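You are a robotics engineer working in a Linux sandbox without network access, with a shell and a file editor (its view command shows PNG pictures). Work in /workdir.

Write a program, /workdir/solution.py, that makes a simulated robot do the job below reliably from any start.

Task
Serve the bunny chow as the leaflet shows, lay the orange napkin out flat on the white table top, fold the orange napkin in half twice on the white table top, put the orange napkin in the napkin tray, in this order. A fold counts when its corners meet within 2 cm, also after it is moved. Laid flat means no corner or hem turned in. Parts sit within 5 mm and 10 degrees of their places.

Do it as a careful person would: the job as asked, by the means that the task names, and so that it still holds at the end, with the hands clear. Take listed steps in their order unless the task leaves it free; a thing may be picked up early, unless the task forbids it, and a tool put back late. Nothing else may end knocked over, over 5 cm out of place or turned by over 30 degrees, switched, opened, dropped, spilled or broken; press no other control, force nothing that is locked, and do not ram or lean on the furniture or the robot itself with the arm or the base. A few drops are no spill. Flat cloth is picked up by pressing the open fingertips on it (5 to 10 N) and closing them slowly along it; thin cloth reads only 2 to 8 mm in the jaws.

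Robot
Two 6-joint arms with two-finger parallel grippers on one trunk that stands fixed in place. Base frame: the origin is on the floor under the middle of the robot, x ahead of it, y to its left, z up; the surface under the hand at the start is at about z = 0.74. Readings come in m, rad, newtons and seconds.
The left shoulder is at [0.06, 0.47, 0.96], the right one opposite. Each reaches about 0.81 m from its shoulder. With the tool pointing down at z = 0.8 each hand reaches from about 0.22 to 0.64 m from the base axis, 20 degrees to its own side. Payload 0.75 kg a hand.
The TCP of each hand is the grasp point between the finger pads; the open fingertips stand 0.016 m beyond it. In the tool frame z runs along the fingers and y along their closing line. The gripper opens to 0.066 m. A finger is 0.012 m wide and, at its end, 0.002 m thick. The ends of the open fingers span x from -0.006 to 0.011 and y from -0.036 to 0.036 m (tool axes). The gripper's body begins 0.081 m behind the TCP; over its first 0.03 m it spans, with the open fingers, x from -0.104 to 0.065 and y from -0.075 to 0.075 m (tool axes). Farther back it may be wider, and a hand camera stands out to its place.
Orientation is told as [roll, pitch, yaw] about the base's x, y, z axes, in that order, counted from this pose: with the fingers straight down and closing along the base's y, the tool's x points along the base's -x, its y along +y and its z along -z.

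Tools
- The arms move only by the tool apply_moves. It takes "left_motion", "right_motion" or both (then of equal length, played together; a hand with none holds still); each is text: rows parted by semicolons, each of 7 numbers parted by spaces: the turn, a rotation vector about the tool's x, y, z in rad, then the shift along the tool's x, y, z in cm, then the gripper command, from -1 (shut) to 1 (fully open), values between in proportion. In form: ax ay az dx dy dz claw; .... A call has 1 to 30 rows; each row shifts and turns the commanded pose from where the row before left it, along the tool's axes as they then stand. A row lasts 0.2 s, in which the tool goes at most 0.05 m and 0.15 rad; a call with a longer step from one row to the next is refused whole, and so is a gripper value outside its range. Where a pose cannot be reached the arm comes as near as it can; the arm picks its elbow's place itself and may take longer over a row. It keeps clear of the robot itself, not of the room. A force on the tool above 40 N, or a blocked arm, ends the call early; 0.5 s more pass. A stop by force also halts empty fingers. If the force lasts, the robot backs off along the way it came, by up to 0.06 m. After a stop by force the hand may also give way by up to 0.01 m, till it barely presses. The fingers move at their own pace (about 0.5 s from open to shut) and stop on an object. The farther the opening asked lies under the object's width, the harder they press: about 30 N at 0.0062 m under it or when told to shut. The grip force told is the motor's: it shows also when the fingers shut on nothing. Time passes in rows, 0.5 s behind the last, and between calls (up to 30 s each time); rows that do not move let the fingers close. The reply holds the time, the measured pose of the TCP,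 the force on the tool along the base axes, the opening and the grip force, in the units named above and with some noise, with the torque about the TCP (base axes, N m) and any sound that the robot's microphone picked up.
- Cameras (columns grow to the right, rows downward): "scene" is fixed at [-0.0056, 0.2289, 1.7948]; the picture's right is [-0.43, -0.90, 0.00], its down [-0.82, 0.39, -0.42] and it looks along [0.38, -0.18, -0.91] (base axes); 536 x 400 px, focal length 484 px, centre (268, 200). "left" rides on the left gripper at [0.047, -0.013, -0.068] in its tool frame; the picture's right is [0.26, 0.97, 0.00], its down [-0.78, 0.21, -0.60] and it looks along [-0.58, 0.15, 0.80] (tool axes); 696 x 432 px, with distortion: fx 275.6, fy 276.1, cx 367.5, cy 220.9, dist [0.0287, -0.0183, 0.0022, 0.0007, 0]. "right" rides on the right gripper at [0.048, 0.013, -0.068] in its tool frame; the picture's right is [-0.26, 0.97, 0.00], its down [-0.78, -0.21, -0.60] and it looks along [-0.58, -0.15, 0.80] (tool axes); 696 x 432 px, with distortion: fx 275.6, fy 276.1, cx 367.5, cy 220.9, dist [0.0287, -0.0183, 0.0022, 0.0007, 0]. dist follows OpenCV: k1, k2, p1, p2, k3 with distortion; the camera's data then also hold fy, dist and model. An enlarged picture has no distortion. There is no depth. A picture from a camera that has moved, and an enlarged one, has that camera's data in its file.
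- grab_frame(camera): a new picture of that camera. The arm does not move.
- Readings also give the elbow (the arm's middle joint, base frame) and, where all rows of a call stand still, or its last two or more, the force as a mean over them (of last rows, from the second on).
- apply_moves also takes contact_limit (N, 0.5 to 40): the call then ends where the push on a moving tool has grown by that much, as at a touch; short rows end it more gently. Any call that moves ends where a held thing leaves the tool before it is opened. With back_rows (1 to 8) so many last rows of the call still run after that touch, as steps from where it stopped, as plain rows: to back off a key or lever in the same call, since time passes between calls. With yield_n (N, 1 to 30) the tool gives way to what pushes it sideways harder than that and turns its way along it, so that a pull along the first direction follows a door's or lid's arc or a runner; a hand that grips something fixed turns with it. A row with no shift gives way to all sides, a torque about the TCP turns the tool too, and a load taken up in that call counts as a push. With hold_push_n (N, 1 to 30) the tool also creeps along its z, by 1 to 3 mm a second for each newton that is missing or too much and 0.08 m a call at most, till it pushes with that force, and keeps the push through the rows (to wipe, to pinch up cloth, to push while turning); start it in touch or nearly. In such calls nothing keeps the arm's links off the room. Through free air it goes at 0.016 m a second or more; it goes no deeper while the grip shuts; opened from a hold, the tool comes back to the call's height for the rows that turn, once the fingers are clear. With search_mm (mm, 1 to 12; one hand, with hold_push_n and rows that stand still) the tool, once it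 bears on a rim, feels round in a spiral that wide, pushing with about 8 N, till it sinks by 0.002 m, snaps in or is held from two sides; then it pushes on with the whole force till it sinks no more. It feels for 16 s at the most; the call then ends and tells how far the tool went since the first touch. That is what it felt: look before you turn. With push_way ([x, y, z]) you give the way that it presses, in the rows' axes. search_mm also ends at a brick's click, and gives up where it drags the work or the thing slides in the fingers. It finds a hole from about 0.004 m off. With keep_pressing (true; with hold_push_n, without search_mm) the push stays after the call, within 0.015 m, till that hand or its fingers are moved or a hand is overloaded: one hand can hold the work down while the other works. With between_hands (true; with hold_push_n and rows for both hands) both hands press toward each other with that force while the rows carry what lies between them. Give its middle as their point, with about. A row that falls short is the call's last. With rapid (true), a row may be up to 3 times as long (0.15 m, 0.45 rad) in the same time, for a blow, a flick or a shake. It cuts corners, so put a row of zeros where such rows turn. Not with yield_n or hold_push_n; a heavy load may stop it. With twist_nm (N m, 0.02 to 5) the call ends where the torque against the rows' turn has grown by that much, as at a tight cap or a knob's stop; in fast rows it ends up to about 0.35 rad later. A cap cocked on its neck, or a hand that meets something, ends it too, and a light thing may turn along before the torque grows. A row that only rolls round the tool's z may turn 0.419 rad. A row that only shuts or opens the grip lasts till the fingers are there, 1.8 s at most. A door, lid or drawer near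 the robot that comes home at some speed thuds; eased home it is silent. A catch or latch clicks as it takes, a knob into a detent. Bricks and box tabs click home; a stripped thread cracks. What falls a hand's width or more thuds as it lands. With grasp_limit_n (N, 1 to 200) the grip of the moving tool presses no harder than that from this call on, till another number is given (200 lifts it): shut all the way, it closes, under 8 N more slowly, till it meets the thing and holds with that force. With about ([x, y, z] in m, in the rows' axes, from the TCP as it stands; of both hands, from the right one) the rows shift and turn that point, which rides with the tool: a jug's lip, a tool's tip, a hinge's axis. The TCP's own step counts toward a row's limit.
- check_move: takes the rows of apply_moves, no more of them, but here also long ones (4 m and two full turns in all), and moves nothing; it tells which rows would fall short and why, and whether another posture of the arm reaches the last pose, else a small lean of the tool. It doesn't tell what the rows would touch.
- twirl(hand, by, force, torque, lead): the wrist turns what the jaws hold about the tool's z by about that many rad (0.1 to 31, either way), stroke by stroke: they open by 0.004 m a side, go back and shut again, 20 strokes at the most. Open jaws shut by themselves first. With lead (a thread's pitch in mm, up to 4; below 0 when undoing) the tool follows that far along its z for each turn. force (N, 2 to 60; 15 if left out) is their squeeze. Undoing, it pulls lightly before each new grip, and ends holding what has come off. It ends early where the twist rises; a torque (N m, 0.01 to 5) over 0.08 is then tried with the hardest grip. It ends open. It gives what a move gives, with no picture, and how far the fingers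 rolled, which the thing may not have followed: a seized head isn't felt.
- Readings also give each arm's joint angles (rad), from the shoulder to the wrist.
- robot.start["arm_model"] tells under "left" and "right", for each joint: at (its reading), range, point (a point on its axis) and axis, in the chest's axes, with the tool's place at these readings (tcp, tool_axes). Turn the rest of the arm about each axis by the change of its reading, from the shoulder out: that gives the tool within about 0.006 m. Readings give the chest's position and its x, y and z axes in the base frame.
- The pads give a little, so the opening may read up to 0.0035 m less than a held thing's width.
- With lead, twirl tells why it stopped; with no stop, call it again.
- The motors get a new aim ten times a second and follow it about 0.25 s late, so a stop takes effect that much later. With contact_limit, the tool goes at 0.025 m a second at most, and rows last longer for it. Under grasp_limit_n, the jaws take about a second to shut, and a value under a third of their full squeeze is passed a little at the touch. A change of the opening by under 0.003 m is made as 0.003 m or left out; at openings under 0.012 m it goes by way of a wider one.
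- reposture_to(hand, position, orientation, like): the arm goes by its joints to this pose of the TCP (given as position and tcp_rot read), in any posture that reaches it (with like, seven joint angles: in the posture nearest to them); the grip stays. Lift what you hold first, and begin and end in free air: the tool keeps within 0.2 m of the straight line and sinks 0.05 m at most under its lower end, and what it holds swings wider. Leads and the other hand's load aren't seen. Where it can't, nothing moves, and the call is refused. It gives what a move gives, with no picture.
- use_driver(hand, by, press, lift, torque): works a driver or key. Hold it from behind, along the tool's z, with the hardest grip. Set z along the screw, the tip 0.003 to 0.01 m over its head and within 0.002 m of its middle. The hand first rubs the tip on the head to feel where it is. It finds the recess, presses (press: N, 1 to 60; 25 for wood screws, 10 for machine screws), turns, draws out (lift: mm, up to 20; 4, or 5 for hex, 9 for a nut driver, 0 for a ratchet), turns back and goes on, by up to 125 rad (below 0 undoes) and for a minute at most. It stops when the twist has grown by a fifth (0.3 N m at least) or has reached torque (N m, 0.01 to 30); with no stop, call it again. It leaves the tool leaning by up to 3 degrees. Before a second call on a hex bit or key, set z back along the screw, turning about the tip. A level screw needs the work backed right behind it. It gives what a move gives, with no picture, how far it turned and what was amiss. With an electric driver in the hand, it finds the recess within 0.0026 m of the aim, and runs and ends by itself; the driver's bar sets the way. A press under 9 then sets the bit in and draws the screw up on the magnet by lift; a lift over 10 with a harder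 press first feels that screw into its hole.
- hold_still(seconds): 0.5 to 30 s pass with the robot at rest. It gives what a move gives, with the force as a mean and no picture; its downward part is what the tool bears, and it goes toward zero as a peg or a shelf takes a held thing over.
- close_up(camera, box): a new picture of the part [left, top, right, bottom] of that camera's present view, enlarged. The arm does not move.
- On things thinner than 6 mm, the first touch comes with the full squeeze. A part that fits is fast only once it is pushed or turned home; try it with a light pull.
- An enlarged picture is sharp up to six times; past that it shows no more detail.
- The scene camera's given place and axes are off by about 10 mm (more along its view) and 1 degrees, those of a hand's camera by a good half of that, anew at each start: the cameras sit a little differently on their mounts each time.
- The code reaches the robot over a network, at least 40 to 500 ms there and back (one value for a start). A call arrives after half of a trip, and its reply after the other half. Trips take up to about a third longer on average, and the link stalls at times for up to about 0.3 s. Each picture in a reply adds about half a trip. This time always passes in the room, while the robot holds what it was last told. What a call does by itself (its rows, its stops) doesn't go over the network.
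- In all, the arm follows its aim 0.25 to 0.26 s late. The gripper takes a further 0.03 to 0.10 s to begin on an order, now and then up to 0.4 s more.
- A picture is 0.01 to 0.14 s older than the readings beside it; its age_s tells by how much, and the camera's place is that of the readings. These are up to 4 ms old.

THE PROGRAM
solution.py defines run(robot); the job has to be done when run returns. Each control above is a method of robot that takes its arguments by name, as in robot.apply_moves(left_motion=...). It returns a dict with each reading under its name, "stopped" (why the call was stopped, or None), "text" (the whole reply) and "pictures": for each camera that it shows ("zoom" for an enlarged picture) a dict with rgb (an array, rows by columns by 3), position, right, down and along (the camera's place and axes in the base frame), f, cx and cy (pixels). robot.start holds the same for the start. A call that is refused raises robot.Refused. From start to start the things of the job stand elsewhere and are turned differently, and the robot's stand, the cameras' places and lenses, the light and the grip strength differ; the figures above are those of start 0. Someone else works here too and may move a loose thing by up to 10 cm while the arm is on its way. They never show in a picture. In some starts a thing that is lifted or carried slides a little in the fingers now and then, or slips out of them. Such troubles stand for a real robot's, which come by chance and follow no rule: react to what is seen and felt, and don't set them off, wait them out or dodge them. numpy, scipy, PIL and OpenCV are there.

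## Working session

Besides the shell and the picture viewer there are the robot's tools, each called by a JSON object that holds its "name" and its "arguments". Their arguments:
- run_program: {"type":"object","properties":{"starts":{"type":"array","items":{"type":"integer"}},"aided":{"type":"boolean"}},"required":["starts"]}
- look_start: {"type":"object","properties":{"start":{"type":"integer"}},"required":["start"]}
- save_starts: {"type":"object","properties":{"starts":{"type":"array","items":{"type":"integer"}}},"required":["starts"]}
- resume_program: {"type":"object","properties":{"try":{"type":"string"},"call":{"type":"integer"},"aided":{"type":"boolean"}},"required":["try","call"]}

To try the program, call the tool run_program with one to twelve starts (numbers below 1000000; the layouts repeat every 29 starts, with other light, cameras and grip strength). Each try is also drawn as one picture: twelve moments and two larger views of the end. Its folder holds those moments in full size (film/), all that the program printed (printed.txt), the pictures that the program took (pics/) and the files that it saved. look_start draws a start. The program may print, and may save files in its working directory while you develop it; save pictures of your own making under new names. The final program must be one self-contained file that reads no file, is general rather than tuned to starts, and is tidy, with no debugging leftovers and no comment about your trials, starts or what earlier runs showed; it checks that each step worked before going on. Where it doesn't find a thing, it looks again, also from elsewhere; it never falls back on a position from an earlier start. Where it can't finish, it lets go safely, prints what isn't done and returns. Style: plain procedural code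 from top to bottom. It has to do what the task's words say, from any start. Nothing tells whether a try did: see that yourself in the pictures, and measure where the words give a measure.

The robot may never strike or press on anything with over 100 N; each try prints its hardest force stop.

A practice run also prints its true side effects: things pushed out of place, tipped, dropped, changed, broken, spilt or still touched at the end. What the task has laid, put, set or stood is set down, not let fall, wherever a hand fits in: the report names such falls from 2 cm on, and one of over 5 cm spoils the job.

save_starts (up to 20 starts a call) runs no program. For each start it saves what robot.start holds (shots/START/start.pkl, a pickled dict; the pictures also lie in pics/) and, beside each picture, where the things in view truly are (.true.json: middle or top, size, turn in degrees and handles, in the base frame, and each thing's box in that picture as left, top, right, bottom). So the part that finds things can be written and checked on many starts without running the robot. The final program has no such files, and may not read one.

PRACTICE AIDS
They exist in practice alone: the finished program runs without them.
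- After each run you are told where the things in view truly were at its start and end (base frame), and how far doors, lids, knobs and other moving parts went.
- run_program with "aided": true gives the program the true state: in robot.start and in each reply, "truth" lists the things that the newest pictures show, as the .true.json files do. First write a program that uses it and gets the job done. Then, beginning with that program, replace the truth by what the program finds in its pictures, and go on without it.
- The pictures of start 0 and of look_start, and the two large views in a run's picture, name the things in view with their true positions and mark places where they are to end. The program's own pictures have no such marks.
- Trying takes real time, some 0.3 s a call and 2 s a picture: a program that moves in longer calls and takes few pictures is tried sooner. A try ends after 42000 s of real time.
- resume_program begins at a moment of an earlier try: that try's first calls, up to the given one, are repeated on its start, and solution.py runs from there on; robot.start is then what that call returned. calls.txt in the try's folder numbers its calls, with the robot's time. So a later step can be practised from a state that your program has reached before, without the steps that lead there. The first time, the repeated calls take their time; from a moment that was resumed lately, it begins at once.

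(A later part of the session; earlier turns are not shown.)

```bash
cd /workdir && cat src/p7_napkin.py
```

```text
# ---------------------------------------------------------------- seeing the napkin

def cloth_map(views, middle, radius, step):
    """A grid of points on the table, and how much each looks like the napkin; NaN where it is not seen."""
    points = at_height(grid(middle - radius, middle + radius, step), TABLE + 0.002)
    like = from_above(views, [likeness(view, "cloth") for view in views], points)
    for name in ("board", "tray"):
        like[distance_to(name, points)[0] < 0.004] = 0.0
    return points[..., :2], like


def find_corners(views, middle, radius, step=0.002):
    """Square corners of the cloth that lie flat on the table, as rows of [x, y, the way inward, score]."""
    half = int(0.04 / step)
    points, like = cloth_map(views, middle, radius + half * step, step)
    like, points = np.nan_to_num(like, nan=0.5), points[half:-half, half:-half]
    offsets, angles, scores = grid((-half * step,) * 2, ((half + 0.5) * step,) * 2, step), np.arange(0, 2 * np.pi, 0.08), []
    for angle in angles:
        u, v = offsets @ way(angle - np.pi / 4), offsets @ way(angle + np.pi / 4)
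        zones = [(like, (np.minimum(u, v) > 0.001) & (np.maximum(u, v) < 0.009))]
        for across, along in ((u, v), (v, u)):
            zones += [(image, (np.abs(across - side) < 0.002) & (np.abs(along - 0.018) < 0.018)) for image, side in ((like, 0.003), (1 - like, -0.003))]
        scores.append(np.prod([cv2.matchTemplate(image, (zone / zone.sum()).astype(np.float32), cv2.TM_CCORR) for image, zone in zones], 0))
    best, inward = np.max(scores, 0), angles[np.argmax(scores, 0)]
    peaks = (best == ndimage.maximum_filter(best, half)) & (best > 0.3)
    return np.c_[points[peaks], inward[peaks], best[peaks]][np.argsort(-best[peaks])]


def see_napkin():
    """Look down on the napkin until all of its outline has been seen.  Gives the pictures, or None."""
    for shift in (None, 0.03, -0.04):
        if shift or JOB["cloth"] is None:
            for hand in HANDS:
                travel(hand, overview_poses(hand, (shift or 0.0) * SIDE[hand])[0])
            JOB["cloth"] = find_cloth(overview(HANDS, shift or 0.0), (0.15, -0.4), (0.8, 0.7))
        if JOB["cloth"] is None:
            continue
        middle = (JOB["cloth"].min(0) + JOB["cloth"].max(0)) / 2
        views, targets = [], [middle + [0.06, -0.03], middle + [-0.06, 0.0]]
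        while targets and len(views) < 5:
            views.append(look_at("left", targets.pop(), 0.35))
            JOB["cloth"] = find_cloth(views, middle - 0.3, middle + 0.3, 0.002)
            if JOB["cloth"] is not None and not targets:
                around = JOB["cloth"] + 0.012 * unit(JOB["cloth"] - JOB["cloth"].mean(0))
                hidden = np.isnan(from_above(views, [likeness(view, "table") for view in views], at_height(around[None], TABLE))[0])
                targets = [around[hidden][hidden.sum() // 2]] if hidden.sum() > 2 else []
        if JOB["cloth"] is not None:
            return views
    return None


DIAGONALS = np.pi / 4 + np.arange(4) * np.pi / 2


def cloth_box():
    """The middle and the turn of the smallest rectangle around the napkin."""
    middle, _, degrees = cv2.minAreaRect((JOB["cloth"] * 1000).astype(np.float32))
    return np.r_[np.array(middle) / 1000, wrap(np.radians(degrees), np.pi / 2)]


def cloth_share():
    """The share of its full area that the napkin covers."""
    return cv2.contourArea((JOB["cloth"] * 1000).astype(np.float32)) / (1000 * NAPKIN) ** 2


def spread_corners(views):
    """The corners of the spread napkin: far left, near left, near right, far right.
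    For one that is turned in, the middle of the fold stands in with a score of 0."""
    box = cloth_box()
    found, corners = find_corners(views, box[:2], 0.24), []
    for outward in box[2] + DIAGONALS:
        out, aside = own_frame(np.r_[box[:2], outward], JOB["cloth"]).T
        tip = JOB["cloth"][out.argmax()]
        near = found[(length(found[:, :2] - tip) < 0.016) & (np.abs(wrap(found[:, 2] - outward - np.pi)) < 0.5)]
        corners.append(near[0] if len(near) else np.r_[JOB["cloth"][(out - 0.25 * np.abs(aside)).argmax()], outward + np.pi, 0.0])
    return np.array(corners)


def corner_pair(views):
    """Two corners that seem to be the ends of the far hem, by hand, or None."""
    if cloth_share() > 0.6:
        return dict(zip(HANDS, spread_corners(views)[[0, 3]]))
    found = find_corners(views, JOB["cloth"].mean(0), 0.24)[:8]
    pairs = [(a[3] + b[3] + 6 * min(length(a[:2] - b[:2]), 0.24) + a[1] - b[1] + a[0] + b[0], i, j)
             for i, a in enumerate(found) for j, b in enumerate(found) if a[1] > b[1] and 0.13 < length(a[:2] - b[:2]) < NAPKIN + 0.02]
    return dict(zip(HANDS, found[list(max(pairs)[1:])])) if pairs else None


# ---------------------------------------------------------------- handling the napkin

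PINCH, WIDE_PINCH = 0.036, 0.064
LEAN = -0.45


def cloth_pose(hand, point, height, yaw, opening=0.0, lean=0.0):
    """The pose nearest to this lean that reaches this point with this yaw, and its cost.  For a pinch, the fingertips are level."""
    angles = combinations(np.arange(-0.9, 0.91, 0.075) if opening < PINCH / 2 else [0.0], np.arange(-0.9, 0.91, 0.075), [yaw])
    poses = unwound(hand, np.c_[np.tile(at_height(point, TABLE + height), (len(angles), 1)), angles])
    cost = awkwardness(hand, poses, np.full(len(poses), opening), ["heap"]) + (angles[:, :2] - [0, lean]) ** 2 @ [4 + 800 * opening, 4]
    return poses[cost.argmin()], cost.min()


def holds(hands):
    return all(gap(hand) > 0.001 for hand in hands)


def pinch(poses, opening=PINCH, force=7.0):
    """Press the open fingertips on the cloth and close them slowly along it.  True if all hands hold it."""
    glide({hand: raised(pose, 0.04) for hand, pose in poses.items()}, pace=0.015, opening=opening, grasp_limit_n=200)
    lower(poses, [0.022, 0.01, 0.003])
    press(poses, force, 0.012)
    print('   touch', [(((where(h) - poses[h]) * 1e3).round(1)[:3], round(push_felt(h), 1)) for h in poses], end='')  #D
    set_opening(poses, 0.013, int(opening / 0.008) + 1)
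    for _ in range(4):
        set_opening(poses, 0.0)
        if all(JOB["reply"][hand + "_grasp_force"] > 15 for hand in poses):
            break
    print(' gap', [gap(h) for h in poses])  #D
    return holds(poses)


def lift_off(hands, height=0.07):
    glide({hand: raised(where(hand), height) for hand in hands}, pace=0.015)
    for hand in hands:
        renew_aim(hand)


def smooth_down(poses, shift=(0.0, 0.0)):
    """Set the pinched cloth down, and stroke the pinch flat with the fingers, which open as the hands go on by this shift."""
    lower(poses, [0.014, 0.003])
    press(poses, 4.0, 0.012)
    steps = np.linspace(0.3, 1, 7)[:, None]
    play({hand: np.r_[ARM[hand]["goal"], 0.0] + steps * np.r_[shift, 0, 0, 0, 0, PINCH + 0.008] for hand in poses})
    lift_off(poses)


def hover(poses):
    """Bring the open hands over these poses; a hand that has none goes out of the way."""
    for hand in HANDS:
        if hand not in poses:
            park(hand)
    for hand in sorted(poses, key=lambda hand: abs(ARM[hand]["goal"][1])):
        travel(hand, raised(backed(poses[hand], 0.06), 0.02), OPENING, skip=["heap"])


def closer_corner(hand, corner):
    """A corner as this hand's own camera shows it; the corner as given if only cloth is seen there, else None."""
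    view = look(hand)
    found = find_corners([view], corner[:2], 0.02)
    if len(found) and found[0, 3] > 0.45 and abs(wrap(found[0, 2] - corner[2])) < 0.5:
        print('   corner', hand, (found[0] - corner).round(3))  #D
        return found[0]
    like = np.nan_to_num(cloth_map([view], corner[:2] + 0.03 * way(corner[2]), 0.01, 0.002)[1], nan=1.0).mean()
    print('   no corner', hand, like, found[:1])  #D
    return corner if like > 0.5 else None


def corner_pose(hand, corner):
    """The pose and cost of a pinch at this corner whose ridge runs about along the hem to the other hand."""
    hem, side = corner[2] + SIDE[hand] * np.pi / 4, corner[2] - SIDE[hand] * np.pi / 4
    plans = []
    for twist in np.arange(-0.6, 0.61, 0.15):
        inset = np.array([0.013, 0.005]) + PINCH / 2 * np.abs([np.sin(twist), np.cos(twist)])
        pose, cost = cloth_pose(hand, corner[:2] + inset @ way(np.array([hem, side])), 0.0, hem + twist, PINCH, LEAN)
        plans.append((pose, cost + 4 * abs(twist)))
    return min(plans, key=lambda plan: plan[1])


def slide(route, opening=0.0):
    """Press the fingertips on the cloth at the first of these poses and slide it along the table through the others."""
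    hover(route[0])
    glide({hand: raised(pose, 0.04) for hand, pose in route[0].items()}, pace=0.015, opening=opening)
    lower(route[0], [0.022, 0.012, 0.004])
    for poses in route[1:]:
        press(poses, 4.0, 0.012)
        glide({hand: raised(pose, 0.003) for hand, pose in poses.items()}, pace=0.01, fine=True)
    lift_off(route[0])


def stroke(start, shift):
    """Draw this point of the cloth along the table, with the hand that reaches it best."""
    plans = []
    for hand in HANDS:
        yaw = bearing(hand, start + shift / 2)
        (first, first_cost), (last, last_cost) = (cloth_pose(hand, point, 0.0, yaw) for point in (start, start + shift))
        plans.append((first_cost + last_cost, hand, first, last))
    cost, hand, first, last = min(plans, key=lambda plan: plan[0])
    print('   stroke', hand, round(cost, 1), first[:2], shift)  #D
    if cost < 100:
        slide([{hand: first}, {hand: last}])


def pair_poses(place, span, ahead, height, opening=0.0):
    """Both hands, leaning outward, at the ends of a line that runs across this place, so far ahead of it."""
    return {hand: cloth_pose(hand, laid([ahead, SIDE[hand] * span / 2], place), height, place[2] - SIDE[hand] * np.pi / 2, opening, LEAN)[0]
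            for hand in HANDS}


def glide_pair(route, pace=0.015):
    glide({hand: [poses[hand] for poses in route] for hand in HANDS}, pace)


def hands_span():
    return length(where("left")[:2] - where("right")[:2])


def stretch(place, span, ahead, height):
    """Part the hands until the cloth between them holds them back.  Gives the span at which it is just taut."""
    for span in np.arange(span + 0.01, 0.33, 0.01):
        creep(pair_poses(place, span, ahead, height))
        if span - hands_span() > 0.004 or not holds(HANDS):
            break
    return hands_span() - 0.004


def hang_and_lay():
    """Lift the napkin by the two corners in hand, let it hang free and draw it down onto its place."""
    place, span = np.r_[JOB["spot"], 0.0], min(0.22, hands_span())
    glide_pair([{hand: raised(where(hand), 0.04) for hand in HANDS}, pair_poses(place, span, -0.11, 0.31)], 0.02)
    span = stretch(place, span, -0.11, 0.31)
    print('   span', span, [gap(h) for h in HANDS]); nap()  #D
    glide_pair([pair_poses(place, span, ahead, height)
                for ahead, height in ((-0.163, 0.29), (-0.078, 0.188), (0.022, 0.104), (0.122, 0.02))], 0.02)
    nap()  #D
    smooth_down(pair_poses(place, span, 0.122, 0.0, PINCH / 3), (0.022, 0.0))
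    JOB["cloth"] = JOB["spot"] + circle(0.1)


def take_corners(corners):
    """Pinch these corners, each with its hand.  True if both are held."""
    hover({hand: corner_pose(hand, corners[hand])[0] for hand in HANDS})
    seen = {hand: closer_corner(hand, corners[hand]) for hand in HANDS}
    if any(corner is None for corner in seen.values()):
        return False
    poses = {hand: corner_pose(hand, seen[hand])[0] for hand in HANDS}
    print('   take', poses)  #D
    if pinch(poses):
        return True
    smooth_down(poses)
    return False


def lay_flat():
    """Spread the napkin on its place.  Gives its corners once it is seen to lie flat, else None."""
    strokes = 0
    for _ in range(12):
        views = see_napkin()
        if views is None:
            return None
        corners, share = spread_corners(views), cloth_share()
        nap('LAY share %.3f %s' % (share, corners[:, 3].round(2))); topmap('lay', views, cloth_box()[:2], marks=corners[:, :2])  #D
        if share > 0.86 and corners[:, 3].min() > 0:
            if share > 0.935 or (share > 0.91 and strokes > 1):
                return corners
            if strokes < 3:
                strokes += 1
                corner = corners[corners[:, 3].argmin()]
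                stroke(corner[:2] + 0.012 * way(corner[2]), -0.02 * way(corner[2]))
                continue
        pair = corner_pair(views)
        if pair is None:
            return None
        hand = max(HANDS, key=lambda hand: corner_pose(hand, pair[hand])[1])
        if corner_pose(hand, pair[hand])[1] > 3:
            start = pair[hand][:2] + 0.02 * way(pair[hand][2])
            stroke(start, np.clip(JOB["spot"] + [0.05, SIDE[hand] * 0.12] - start, -0.08, 0.08))
        elif take_corners(pair):
            strokes = 0
            hang_and_lay()
    return None
```

```bash
cd /workdir && cat src/p8_fold.py src/p9_run.py; cat dev_hooks.py ex.py e25.py
```

```text
# ---------------------------------------------------------------- folding

# A hem is taken with one finger on the cloth and the other on the table beside it.  For one layer and for two: how far
# inside the hem that finger comes down, the opening, whether the hands face in (1) or out (-1), and their lean.
HEM_GRIPS = {1: (0.022, 0.034, 1, -0.4), 2: (0.032, 0.044, -1, 0.3)}
BESIDE = 0.02
# The held hem's way down onto the other one: how far short of it, and how high.
FOLD_PATH = ((0.138, 0.145), (0.09, 0.105), (0.055, 0.06))
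DROP = 0.028


def fold_pose(hand, layers, corner, forward, ahead, height, opening=0.0):
    """The pose and cost of a hand that is so far ahead of this corner, in the direction of the fold."""
    facing, lean = HEM_GRIPS[layers][2:]
    inward = SIDE[hand] * np.sign(forward[0]) * np.array([forward[1], -forward[0]])
    return cloth_pose(hand, corner[:2] + ahead * forward + BESIDE * inward, height, heading(facing * inward), opening, lean)


def hem_pose(hand, layers, corner, forward):
    """The pose and cost of the grip at this corner, tipped so that the outer finger bears on the table."""
    inside, opening = HEM_GRIPS[layers][:2]
    pose, cost = fold_pose(hand, layers, corner, forward, inside - opening / 2, 0.0, opening)
    pose[3] += 0.025 * layers * np.sign(attitude(pose)[:2, 1] @ forward)
    return pose, cost


def plan_fold(corners, layers):
    """The corners to lift and those to lay them on, by hand, and the direction: away from the robot or towards it."""
    plans = []
    for first, second, extra in (([1, 2], [0, 3], 0.0), ([0, 3], [1, 2], 2.0)):
        lift, land = dict(zip(HANDS, corners[first])), dict(zip(HANDS, corners[second]))
        forward = unit((corners[second] - corners[first])[:, :2].sum(0))
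        cost = sum(hem_pose(hand, layers, lift[hand], forward)[1] + 50 * (lift[hand][0] < 0.257)
                   + fold_pose(hand, layers, land[hand], forward, -0.022, DROP)[1] for hand in HANDS)
        plans.append((cost + extra, lift, land, forward))
    print('   fold costs', [round(p[0], 1) for p in plans])  #D
    return min(plans, key=lambda plan: plan[0])[1:]


def left_behind(hand, point, forward):
    """True if cloth is seen lying on the table where this hand has lifted its corner from."""
    points = at_height(laid(grid((-0.012, -0.02), (0.016, 0.021), 0.004), np.r_[point, heading(forward)]), TABLE + 0.002)
    view = look(hand)
    like = from_above([view], [likeness(view, "cloth")], points)
    print('   behind', hand, np.nanmean(like).round(2), np.isnan(like).mean().round(2)); cv2.imwrite('y%02d_b%s.png' % (_DEV['n'], hand), view['rgb'][..., ::-1])  #D
    return np.nan_to_num(like).mean() > 0.25


def drop_hem(layers, corners, forward, start, end):
    """Let go of the hem a little above its place, moving on meanwhile, so that it uncurls as it sinks."""
    steps = zip(np.linspace(start, end, 4), (0.0, 0.044, 0.044, 0.044))
    rows = [{hand: np.r_[fold_pose(hand, layers, corners[hand], forward, ahead, DROP)[0], opening] for hand in HANDS} for ahead, opening in steps]
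    play({hand: [row[hand] for row in rows] for hand in HANDS})
    set_opening(HANDS, 0.044)
    lift_off(HANDS)


def pat_hem(layers, corners, forward):
    """A pinched hem keeps some of its bend: brush it over with the shut fingers and pat it down."""
    def poses(ahead, height):
        return {hand: fold_pose(hand, layers, corners[hand], forward, ahead, height)[0] for hand in HANDS}

    glide(poses(-0.038, 0.05), pace=0.015, opening=0.0)
    lower(poses(-0.038, 0.008 + 0.004 * layers), [0.014, 0.004, 0.0])
    creep(poses(-0.012, 0.008 + 0.004 * layers))
    creep(poses(-0.008, 0.004 * layers))
    press(HANDS, 4.0, 0.012)
    lift_off(HANDS)


def fold(corners, layers):
    """Take one end of the napkin by its two corners and lay it over on the other end.  Gives the direction, or None."""
    lift, land, forward = plan_fold(corners, layers)
    inside, opening = HEM_GRIPS[layers][:2]
    hover({hand: hem_pose(hand, layers, lift[hand], forward)[0] for hand in HANDS})
    lift = {hand: closer_corner(hand, lift[hand]) for hand in HANDS}
    if any(corner is None for corner in lift.values()):
        return None

    def carry(ends, path):
        glide_pair([{hand: fold_pose(hand, layers, ends[hand], forward, ahead, height)[0] for hand in HANDS} for ahead, height in path])
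        return holds(HANDS)

    held = pinch({hand: hem_pose(hand, layers, lift[hand], forward)[0] for hand in HANDS}, opening, 6.0 + layers)
    nap('   pinched')  #D
    # The closing fingers draw the whole napkin towards them.
    land = {hand: land[hand] - np.r_[(opening / 2 - 0.004) * forward, 0, 0] for hand in HANDS}
    taken = {hand: where(hand)[:2] for hand in HANDS}
    held = held and carry(lift, [(0.075, 0.08)])
    nap('   lifted')  #D
    held = held and not any([left_behind(hand, taken[hand], forward) for hand in HANDS])
    if not (held and carry(land, [(-short, height - 0.005 * (layers - 1)) for short, height in FOLD_PATH[:1]])):
        carry(lift, [(0.06, 0.065), (0.02, DROP)])
        drop_hem(layers, lift, forward, 0.015, -0.005)
        return None
    nap('   apex')  #D
    carry(land, [(-short, height) for short, height in FOLD_PATH[1:]])
    nap('   late')  #D
    for hand in HANDS:
        found = find_corners([look(hand)], land[hand][:2], 0.03)
        found = found[np.abs(wrap(found[:, 2] - land[hand][2])) < 0.5]
        print('   land', hand, (found[:1] - land[hand]).round(3))  #D
        land[hand] = found[0] if len(found) else land[hand]
    carry(land, [(-inside - 0.006, DROP)])
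    nap('   down')  #D
    drop_hem(layers, land, forward, -inside - 0.002, -0.01)
    nap('   dropped')  #D
    pat_hem(layers, land, forward)
    JOB["cloth"] = (land["left"] + land["right"])[:2] / 2 - 0.07 * forward + circle(0.1)
    return forward


def turn_strip(forward):
    """Turn the once folded napkin a quarter round on the table, its fold to the left, with a fingertip of each hand."""
    start, sign = cloth_box(), np.sign(forward[0])
    end = np.r_[JOB["spot"][0] + 0.004, min(JOB["spot"][1], 0.0), -sign * np.pi / 2]
    places = [start + share * (end - start) for share in np.linspace(0, 1, 7)]
    slide([{hand: cloth_pose(hand, laid([0.0, SIDE[hand] * 0.12], place), 0.0, place[2] + sign * np.pi / 2)[0] for hand in HANDS} for place in places])
    JOB["cloth"] = end[:2] + circle(0.1)


def lies_in_layers(layers):
    """Look at the napkin.  Gives its corners if it lies as a clean rectangle of so many layers, else None."""
    views = see_napkin()
    if views is None:
        return None
    corners = spread_corners(views)
    sides = np.sort(length(corners[:, :2] - np.roll(corners[:, :2], 1, 0)))
    excess = sides - NAPKIN / np.repeat([min(layers, 2), max(layers / 2, 1)], 2)
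    nap('L%d share %.3f %s %s' % (layers, cloth_share(), corners[:, 3].round(2), (excess * 1e3).round())); topmap('L%d' % layers, views, cloth_box()[:2], marks=corners[:, :2])  #D
    return corners if excess.min() > -0.03 and excess.max() < 0.016 and 0.88 < layers * cloth_share() < 1.08 else None


def fold_surely(corners, layers):
    """Fold the napkin, taking it anew where a grip fails.  Gives the direction once the fold is seen to be good, else None."""
    for _ in range(3):
        forward = fold(corners, layers)
        if forward is not None:
            return None if lies_in_layers(2 * layers) is None else forward
        corners = lies_in_layers(layers)
        if corners is None:
            break
    return None


def put_in_tray(forward):
    """Turn the folded napkin's last fold towards the tray, take it there, draw it over the rim and lay it down inside."""
    hand, start = "left", cloth_box()
    measure(look_at(hand, PLACE["tray"], 0.3), "tray", 0.14)
    tray = np.r_[PLACE["tray"][:2], wrap(PLACE["tray"][2], np.pi / 2)]
    start[2] += np.sign(forward[0]) * np.pi / 2
    end = np.r_[np.clip(laid([0.0, -0.2], tray)[0], JOB["edge"] + 0.12, 0.48), outline("tray")[:, 1].min() - 0.12, tray[2]]
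    end[0] = max(end[0], 0.32)
    slide([{hand: cloth_pose(hand, place[:2], 0.0, place[2] - tray[2] / 2, OPENING)[0]} for place in np.linspace(start, end, 7)], OPENING)
    JOB["cloth"] = end[:2] + circle(0.1)
    lies_in_layers(4)
    box = cloth_box()
    box[2] = tray[2] + wrap(box[2] - tray[2], np.pi / 2)
    reach = own_frame(box, JOB["cloth"])
    edge = np.median(reach[(np.abs(reach[:, 0]) < 0.02) & (reach[:, 1] > 0), 1])
    pose, cost = cloth_pose(hand, laid([0.0, edge - 0.012], box), 0.0, box[2], 0.05)
    pose[3] -= 0.06
    print('   carry', pose, cost, PLACE['tray'], attitude(pose)[:, 1].round(2))  #D
    hover({hand: pose})
    if not pinch({hand: pose}, 0.05, 8.0):
        smooth_down({hand: pose})
        return False
    nap('   pinched')  #D

    def over(ahead, height):
        return cloth_pose(hand, laid([0.0, ahead], tray), height, tray[2])[0]

    glide({hand: [raised(pose, 0.05), over(-0.1, 0.07)]}, pace=0.015)
    nap('   rim')  #D
    glide({hand: [over(0.03, 0.05), over(0.055, 0.018)]}, pace=0.015)
    nap('   in')  #D
    set_opening([hand], 0.024, 2)
    lift_off([hand])
    nap('TRAY')  #D
    return True


# ---------------------------------------------------------------- the job

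NAPKIN_STEPS = ("napkin laid flat", "first fold", "second fold", "napkin in the tray")


def serve_all():
    """Look over the table and put the parts on the board in the leaflet's order.  True if all sit there."""
    views = survey(0.0) or survey(0.03) or survey(-0.04)
    if not views:
        return False
    find_things(views[:6])
    JOB["home"] = PLACE["board"].copy()
    draw_out_board()
    for name in SEATS:
        JOB['tag'] = name  #D
        if not serve(name):
            return False
        JOB["done"].append(name)
    checkpoint('served')  #D
    return True


def fold_twice():
    """Spread the napkin and fold it twice.  Gives the direction of the last fold, or None."""
    JOB["done"] = list(SEATS)
    corners = lay_flat()
    if corners is None:
        return None
    JOB["done"].append("napkin laid flat")
    JOB['Q'] = corners; checkpoint('flat')  #D
    forward = fold_surely(corners, 1)
    if forward is None:
        return None
    JOB['fw'] = forward; checkpoint('f1')  #D
    turn_strip(forward)
    corners = lies_in_layers(2)
    if corners is None:
        return None
    JOB["done"].append("first fold")
    JOB['Q'] = corners; checkpoint('turned')  #D
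    return fold_surely(corners, 2)


def do_napkin():
    JOB["spot"] = napkin_spot()
    print('NAPKIN spot', JOB['spot'], JOB['edge'], PLACE.get('leaflet'), PLACE['tray'])  #D
    make_room()
    checkpoint('room')  #D
    forward = fold_twice()
    if forward is None:
        return
    JOB["done"].append("second fold")
    JOB['fw'] = forward; checkpoint('f2')  #D
    if put_in_tray(forward):
        JOB["done"].append("napkin in the tray")
    topmap('tray', [look_at('left', PLACE['tray'], .3)], PLACE['tray']); checkpoint('tray')  #D
    if slide_board(JOB["home"]):
        JOB["done"].append("board back in its place")


def run(robot):
    begin(robot)
    for hand in HANDS:
        renew_aim(hand)
    if serve_all():
        do_napkin()
    for hand in HANDS:
        park(hand)
    missing = [step for step in (*SEATS, *NAPKIN_STEPS, "board back in its place") if step not in JOB["done"]]
    if missing:
        print("Not done:", ", ".join(missing))


# ---- development hooks
import pickle as _pk, time as _time, copy as _copy, os as _os
np.set_printoptions(precision=4, suppress=True, linewidth=170)
_LOG = []
_DEV = dict(calls=0, n=0, truth={})
_mv = make_view
def make_view(hand, picture):
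    v = _mv(hand, picture)
    _LOG.append(dict(hand=hand, picture=picture, reply={k: x for k, x in JOB['reply'].items() if k != 'pictures'}, arm=_copy.deepcopy(ARM), place=_copy.deepcopy(PLACE), level=dict(LEVEL), tag=JOB.get('tag'), truth=_copy.deepcopy(_DEV['truth']), call=_DEV['calls']))
    v['n'] = len(_LOG) - 1
    return v
class _Proxy:
    def __init__(s, r):
        s.r = r; s.start = r.start; s.Refused = r.Refused; s.note(r.start)
    def note(s, reply):
        for t in reply.get('truth', []): _DEV['truth'][t['name']] = t
    def __getattr__(s, k):
        f = getattr(s.r, k)
        def g(**a):
            r = f(**a); _DEV['calls'] += 1; s.note(r)
            if k == 'apply_moves' and (r['stopped'] or any(' hand' in q for q in r)): print('   [%d] stop:' % _DEV['calls'], (r['stopped'] or '')[11:70], [(q[:5], r[q][7:80]) for q in r if ' hand out' in q])
            return r
        return g
_begin = begin
def begin(robot):
    _begin(_Proxy(robot))
def truth(name):
    for k, t in _DEV['truth'].items():
        if name in k and 'centre' in t: return t
def checkpoint(tag):
    print('checkpoint', tag, 'call', _DEV['calls'], 'time', JOB['reply']['time'])
    _pk.dump(dict(arm=ARM, place=PLACE, level=LEVEL, dev=_DEV, job={k: v for k, v in JOB.items() if k != 'robot'}), open('ck_%s.pkl' % tag, 'wb'))
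def restore(robot, run, tag):
    d = _pk.load(open('/workdir/runs/%s/ck_%s.pkl' % (run, tag), 'rb'))
    ARM.update(d['arm']); [a.setdefault('trail', TRAIL.copy()) for a in ARM.values()]; PLACE.update(d['place']); LEVEL.update(d.get('level', {})); JOB.update(d['job']); _DEV.update(d['dev']); JOB['robot'] = _Proxy(robot)
def dump():
    _pk.dump(dict(log=_LOG, jl=_JL, arm=ARM, place=PLACE, start=JOB['robot'].start, job={k: v for k, v in JOB.items() if k not in ('robot', 'reply')}), open('log.pkl', 'wb'))
def st(tag='', hands=HANDS):
    r = JOB['reply']
    print(tag, 't', r['time'], *['%s %s F%s gap %.4f g%.0f' % (h[0], where(h).round(4), r[h + '_wrist_force'], gap(h), r[h + '_grasp_force']) for h in hands])
def snap(name, cam='scene', at=None, rad=0.3):
    r = JOB['robot']
    if cam == 'scene' and at is not None:
        if 'scene' not in _DEV: _DEV['scene'] = {k: v for k, v in r.grab_frame(camera='scene')['pictures']['scene'].items() if k != 'rgb'}
        p = _DEV['scene']; l = (np.asarray(at) - p['position']) @ camera_axes(p); u, v = l[:2] / l[2] * p['f'] + [p['cx'], p['cy']]; s = rad * p['f'] / l[2]
        p = r.close_up(camera='scene', box=[int(max(0, u - s * 1.34)), int(max(0, v - s)), int(min(536, u + s * 1.34)), int(min(400, v + s))])['pictures']['zoom']
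    elif cam == 'scene': p = r.grab_frame(camera=cam)['pictures'][cam]
    else: p = r.grab_frame(camera=cam)['pictures'][cam]; make_view(cam, p)
    _DEV['n'] += 1
    cv2.imwrite('x%02d_%s.png' % (_DEV['n'], name), p['rgb'][..., ::-1])
def nap(tag=''):
    n = truth('orange napkin'); C = np.array(n['own_corners'])
    print(tag, 'nap', n['own_corners'], n['lies_open'], n['top_z'], np.round([np.linalg.norm(C[a] - C[(a + 1) % 4]) for a in range(4)], 3), {k: v for k, v in n.items() if k not in ('own_corners', 'lies_open', 'top_z', 'box', 'name', 'corners', 'centre')}); return C
def topmap(name, views, c, rad=.22, marks=()):
    pts = at_height(grid(np.asarray(c[:2]) - rad, np.asarray(c[:2]) + rad, rad / 320), TABLE)
    im = np.dstack([from_above(views, [np.where(v['free'], v['rgb'][..., k] / v['white'][k] * 200, np.nan).astype(np.float32) for v in views], pts) for k in (2, 1, 0)])
    im = np.ascontiguousarray(np.clip(np.nan_to_num(im), 0, 255).astype(np.uint8)[::-1, ::-1])
    px = lambda p: (int((c[1] + rad - p[1]) * 320 / rad), int((c[0] + rad - p[0]) * 320 / rad))
    for x in np.arange(0, .9, .1):
        for y in np.arange(-.7, .8, .1): cv2.drawMarker(im, px((x, y)), (255, 0, 0), 0, 7)
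    cv2.putText(im, '%.2f %.2f' % tuple(c[:2]), (500, 630), 0, .6, (255, 0, 0), 2)
    t = truth('orange napkin')
    for i, p in enumerate(t['own_corners'] if t else []): cv2.circle(im, px(p), 3, (0, 255, 0), -1); cv2.putText(im, str(i), px(p), 0, .6, (0, 160, 0), 2)
    for p in marks: cv2.circle(im, px(p), 5, (255, 0, 255), 1)
    _DEV['n'] += 1; cv2.imwrite('x%02d_%s.png' % (_DEV['n'], name), im)
_NM={'loaf':'curry','plug':'plug','spoon':'spoon','chutney':'chutney','carrot':'carrot','raita':'raita'}
def seat_truth(n):
    b,t=truth('board'),truth(_NM[n]);B=np.r_[b['centre'][:2],np.radians(b['yaw'])]
    print('   TRUE',n,((own_frame(B,np.array(t['centre']))-SEATS[n][:2])*1e3).round(1),'yaw',round(np.degrees(wrap(np.radians(t['yaw'])-B[2],PERIOD.get(n,1e-9)))),'tilt',t['tilt'],t['foot_top_z'])
_JL = []
_play0 = play
def play(paths, **o):
    q0 = {h: (inverse(h, *ARM[h]['aim']), read_joints(h)) for h in paths}
    cm = {h: joints_for(h, np.asarray(p)[:, :6]) + ARM[h]['lead'] for h, p in paths.items()}
    r = _play0(paths, **o)
    for h in paths: _JL.append(dict(hand=h, c0=q0[h][0], q0=q0[h][1], cmd=cm[h], q=read_joints(h), ok=r, o=o, call=_DEV['calls'], tag=JOB.get('tag'), F=JOB['reply'][h + '_wrist_force'], gap=gap(h)))
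    return r
import builtins as _b
def say(*a): _b.print(*a); print(*a)
def print(*a, **k):
    with open('dev.txt', 'a') as f: _b.print(*a, **k, file=f)
def aim_truth(view, name, hold):
    t = truth(_NM[name]); tip, tool = view['tool']; mid = tip + tool @ (hold[0] + hold[1] @ [0, 0, SIZE[name][3] / 2])
    base = truth('curry') if name == 'plug' else truth('board'); est = PLACE['loaf' if name == 'plug' else 'board']
    if t and base: print('   EST-TRUE held', ((mid - t['centre']) * 1e3).round(1), 'base', ((est[:2] - base['centre'][:2]) * 1e3).round(1), 'yaw %.0f' % np.degrees(where(view['hand'])[5]))
def resume(robot, base, tag):
    restore(robot, base + '_' + _os.getcwd().split('_')[-1], tag); _DEV['n'] = 0
def nap(tag=''):
    n = truth('orange napkin'); C = np.array(n['own_corners'])
    print(tag, ' '.join('%d,%d,%d' % (c[0] * 1e3, c[1] * 1e3, round(c[2] * 1e3 - 740)) for c in C), 'open', n['lies_open'], 'top', round(n['top_z'] * 1e3 - 740), 'd01,12,23,30,02,13', [int(round(1000*np.linalg.norm(C[a] - C[b]))) for a,b in ((0,1),(1,2),(2,3),(3,0),(0,2),(1,3))]); return C
def top(name='top'):
    vs=see_napkin();nap(name);Q=spread_corners(vs);topmap(name,vs,cloth_box()[:2],marks=Q[:,:2]);print('   Q',Q[:,3].round(2),(length(Q[:,:2]-np.roll(Q[:,:2],1,0))*1e3).round(),'area %.3f'%(cv2.contourArea((JOB['cloth']*1e3).astype(np.float32))/298**2));return vs,Q
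_run=run
def run(robot):
    try: _run(robot)
    finally:
        print('END',JOB['done'],JOB['reply']['time'])
        for n in JOB['done'][:6]: seat_truth(n)
        dump()
```

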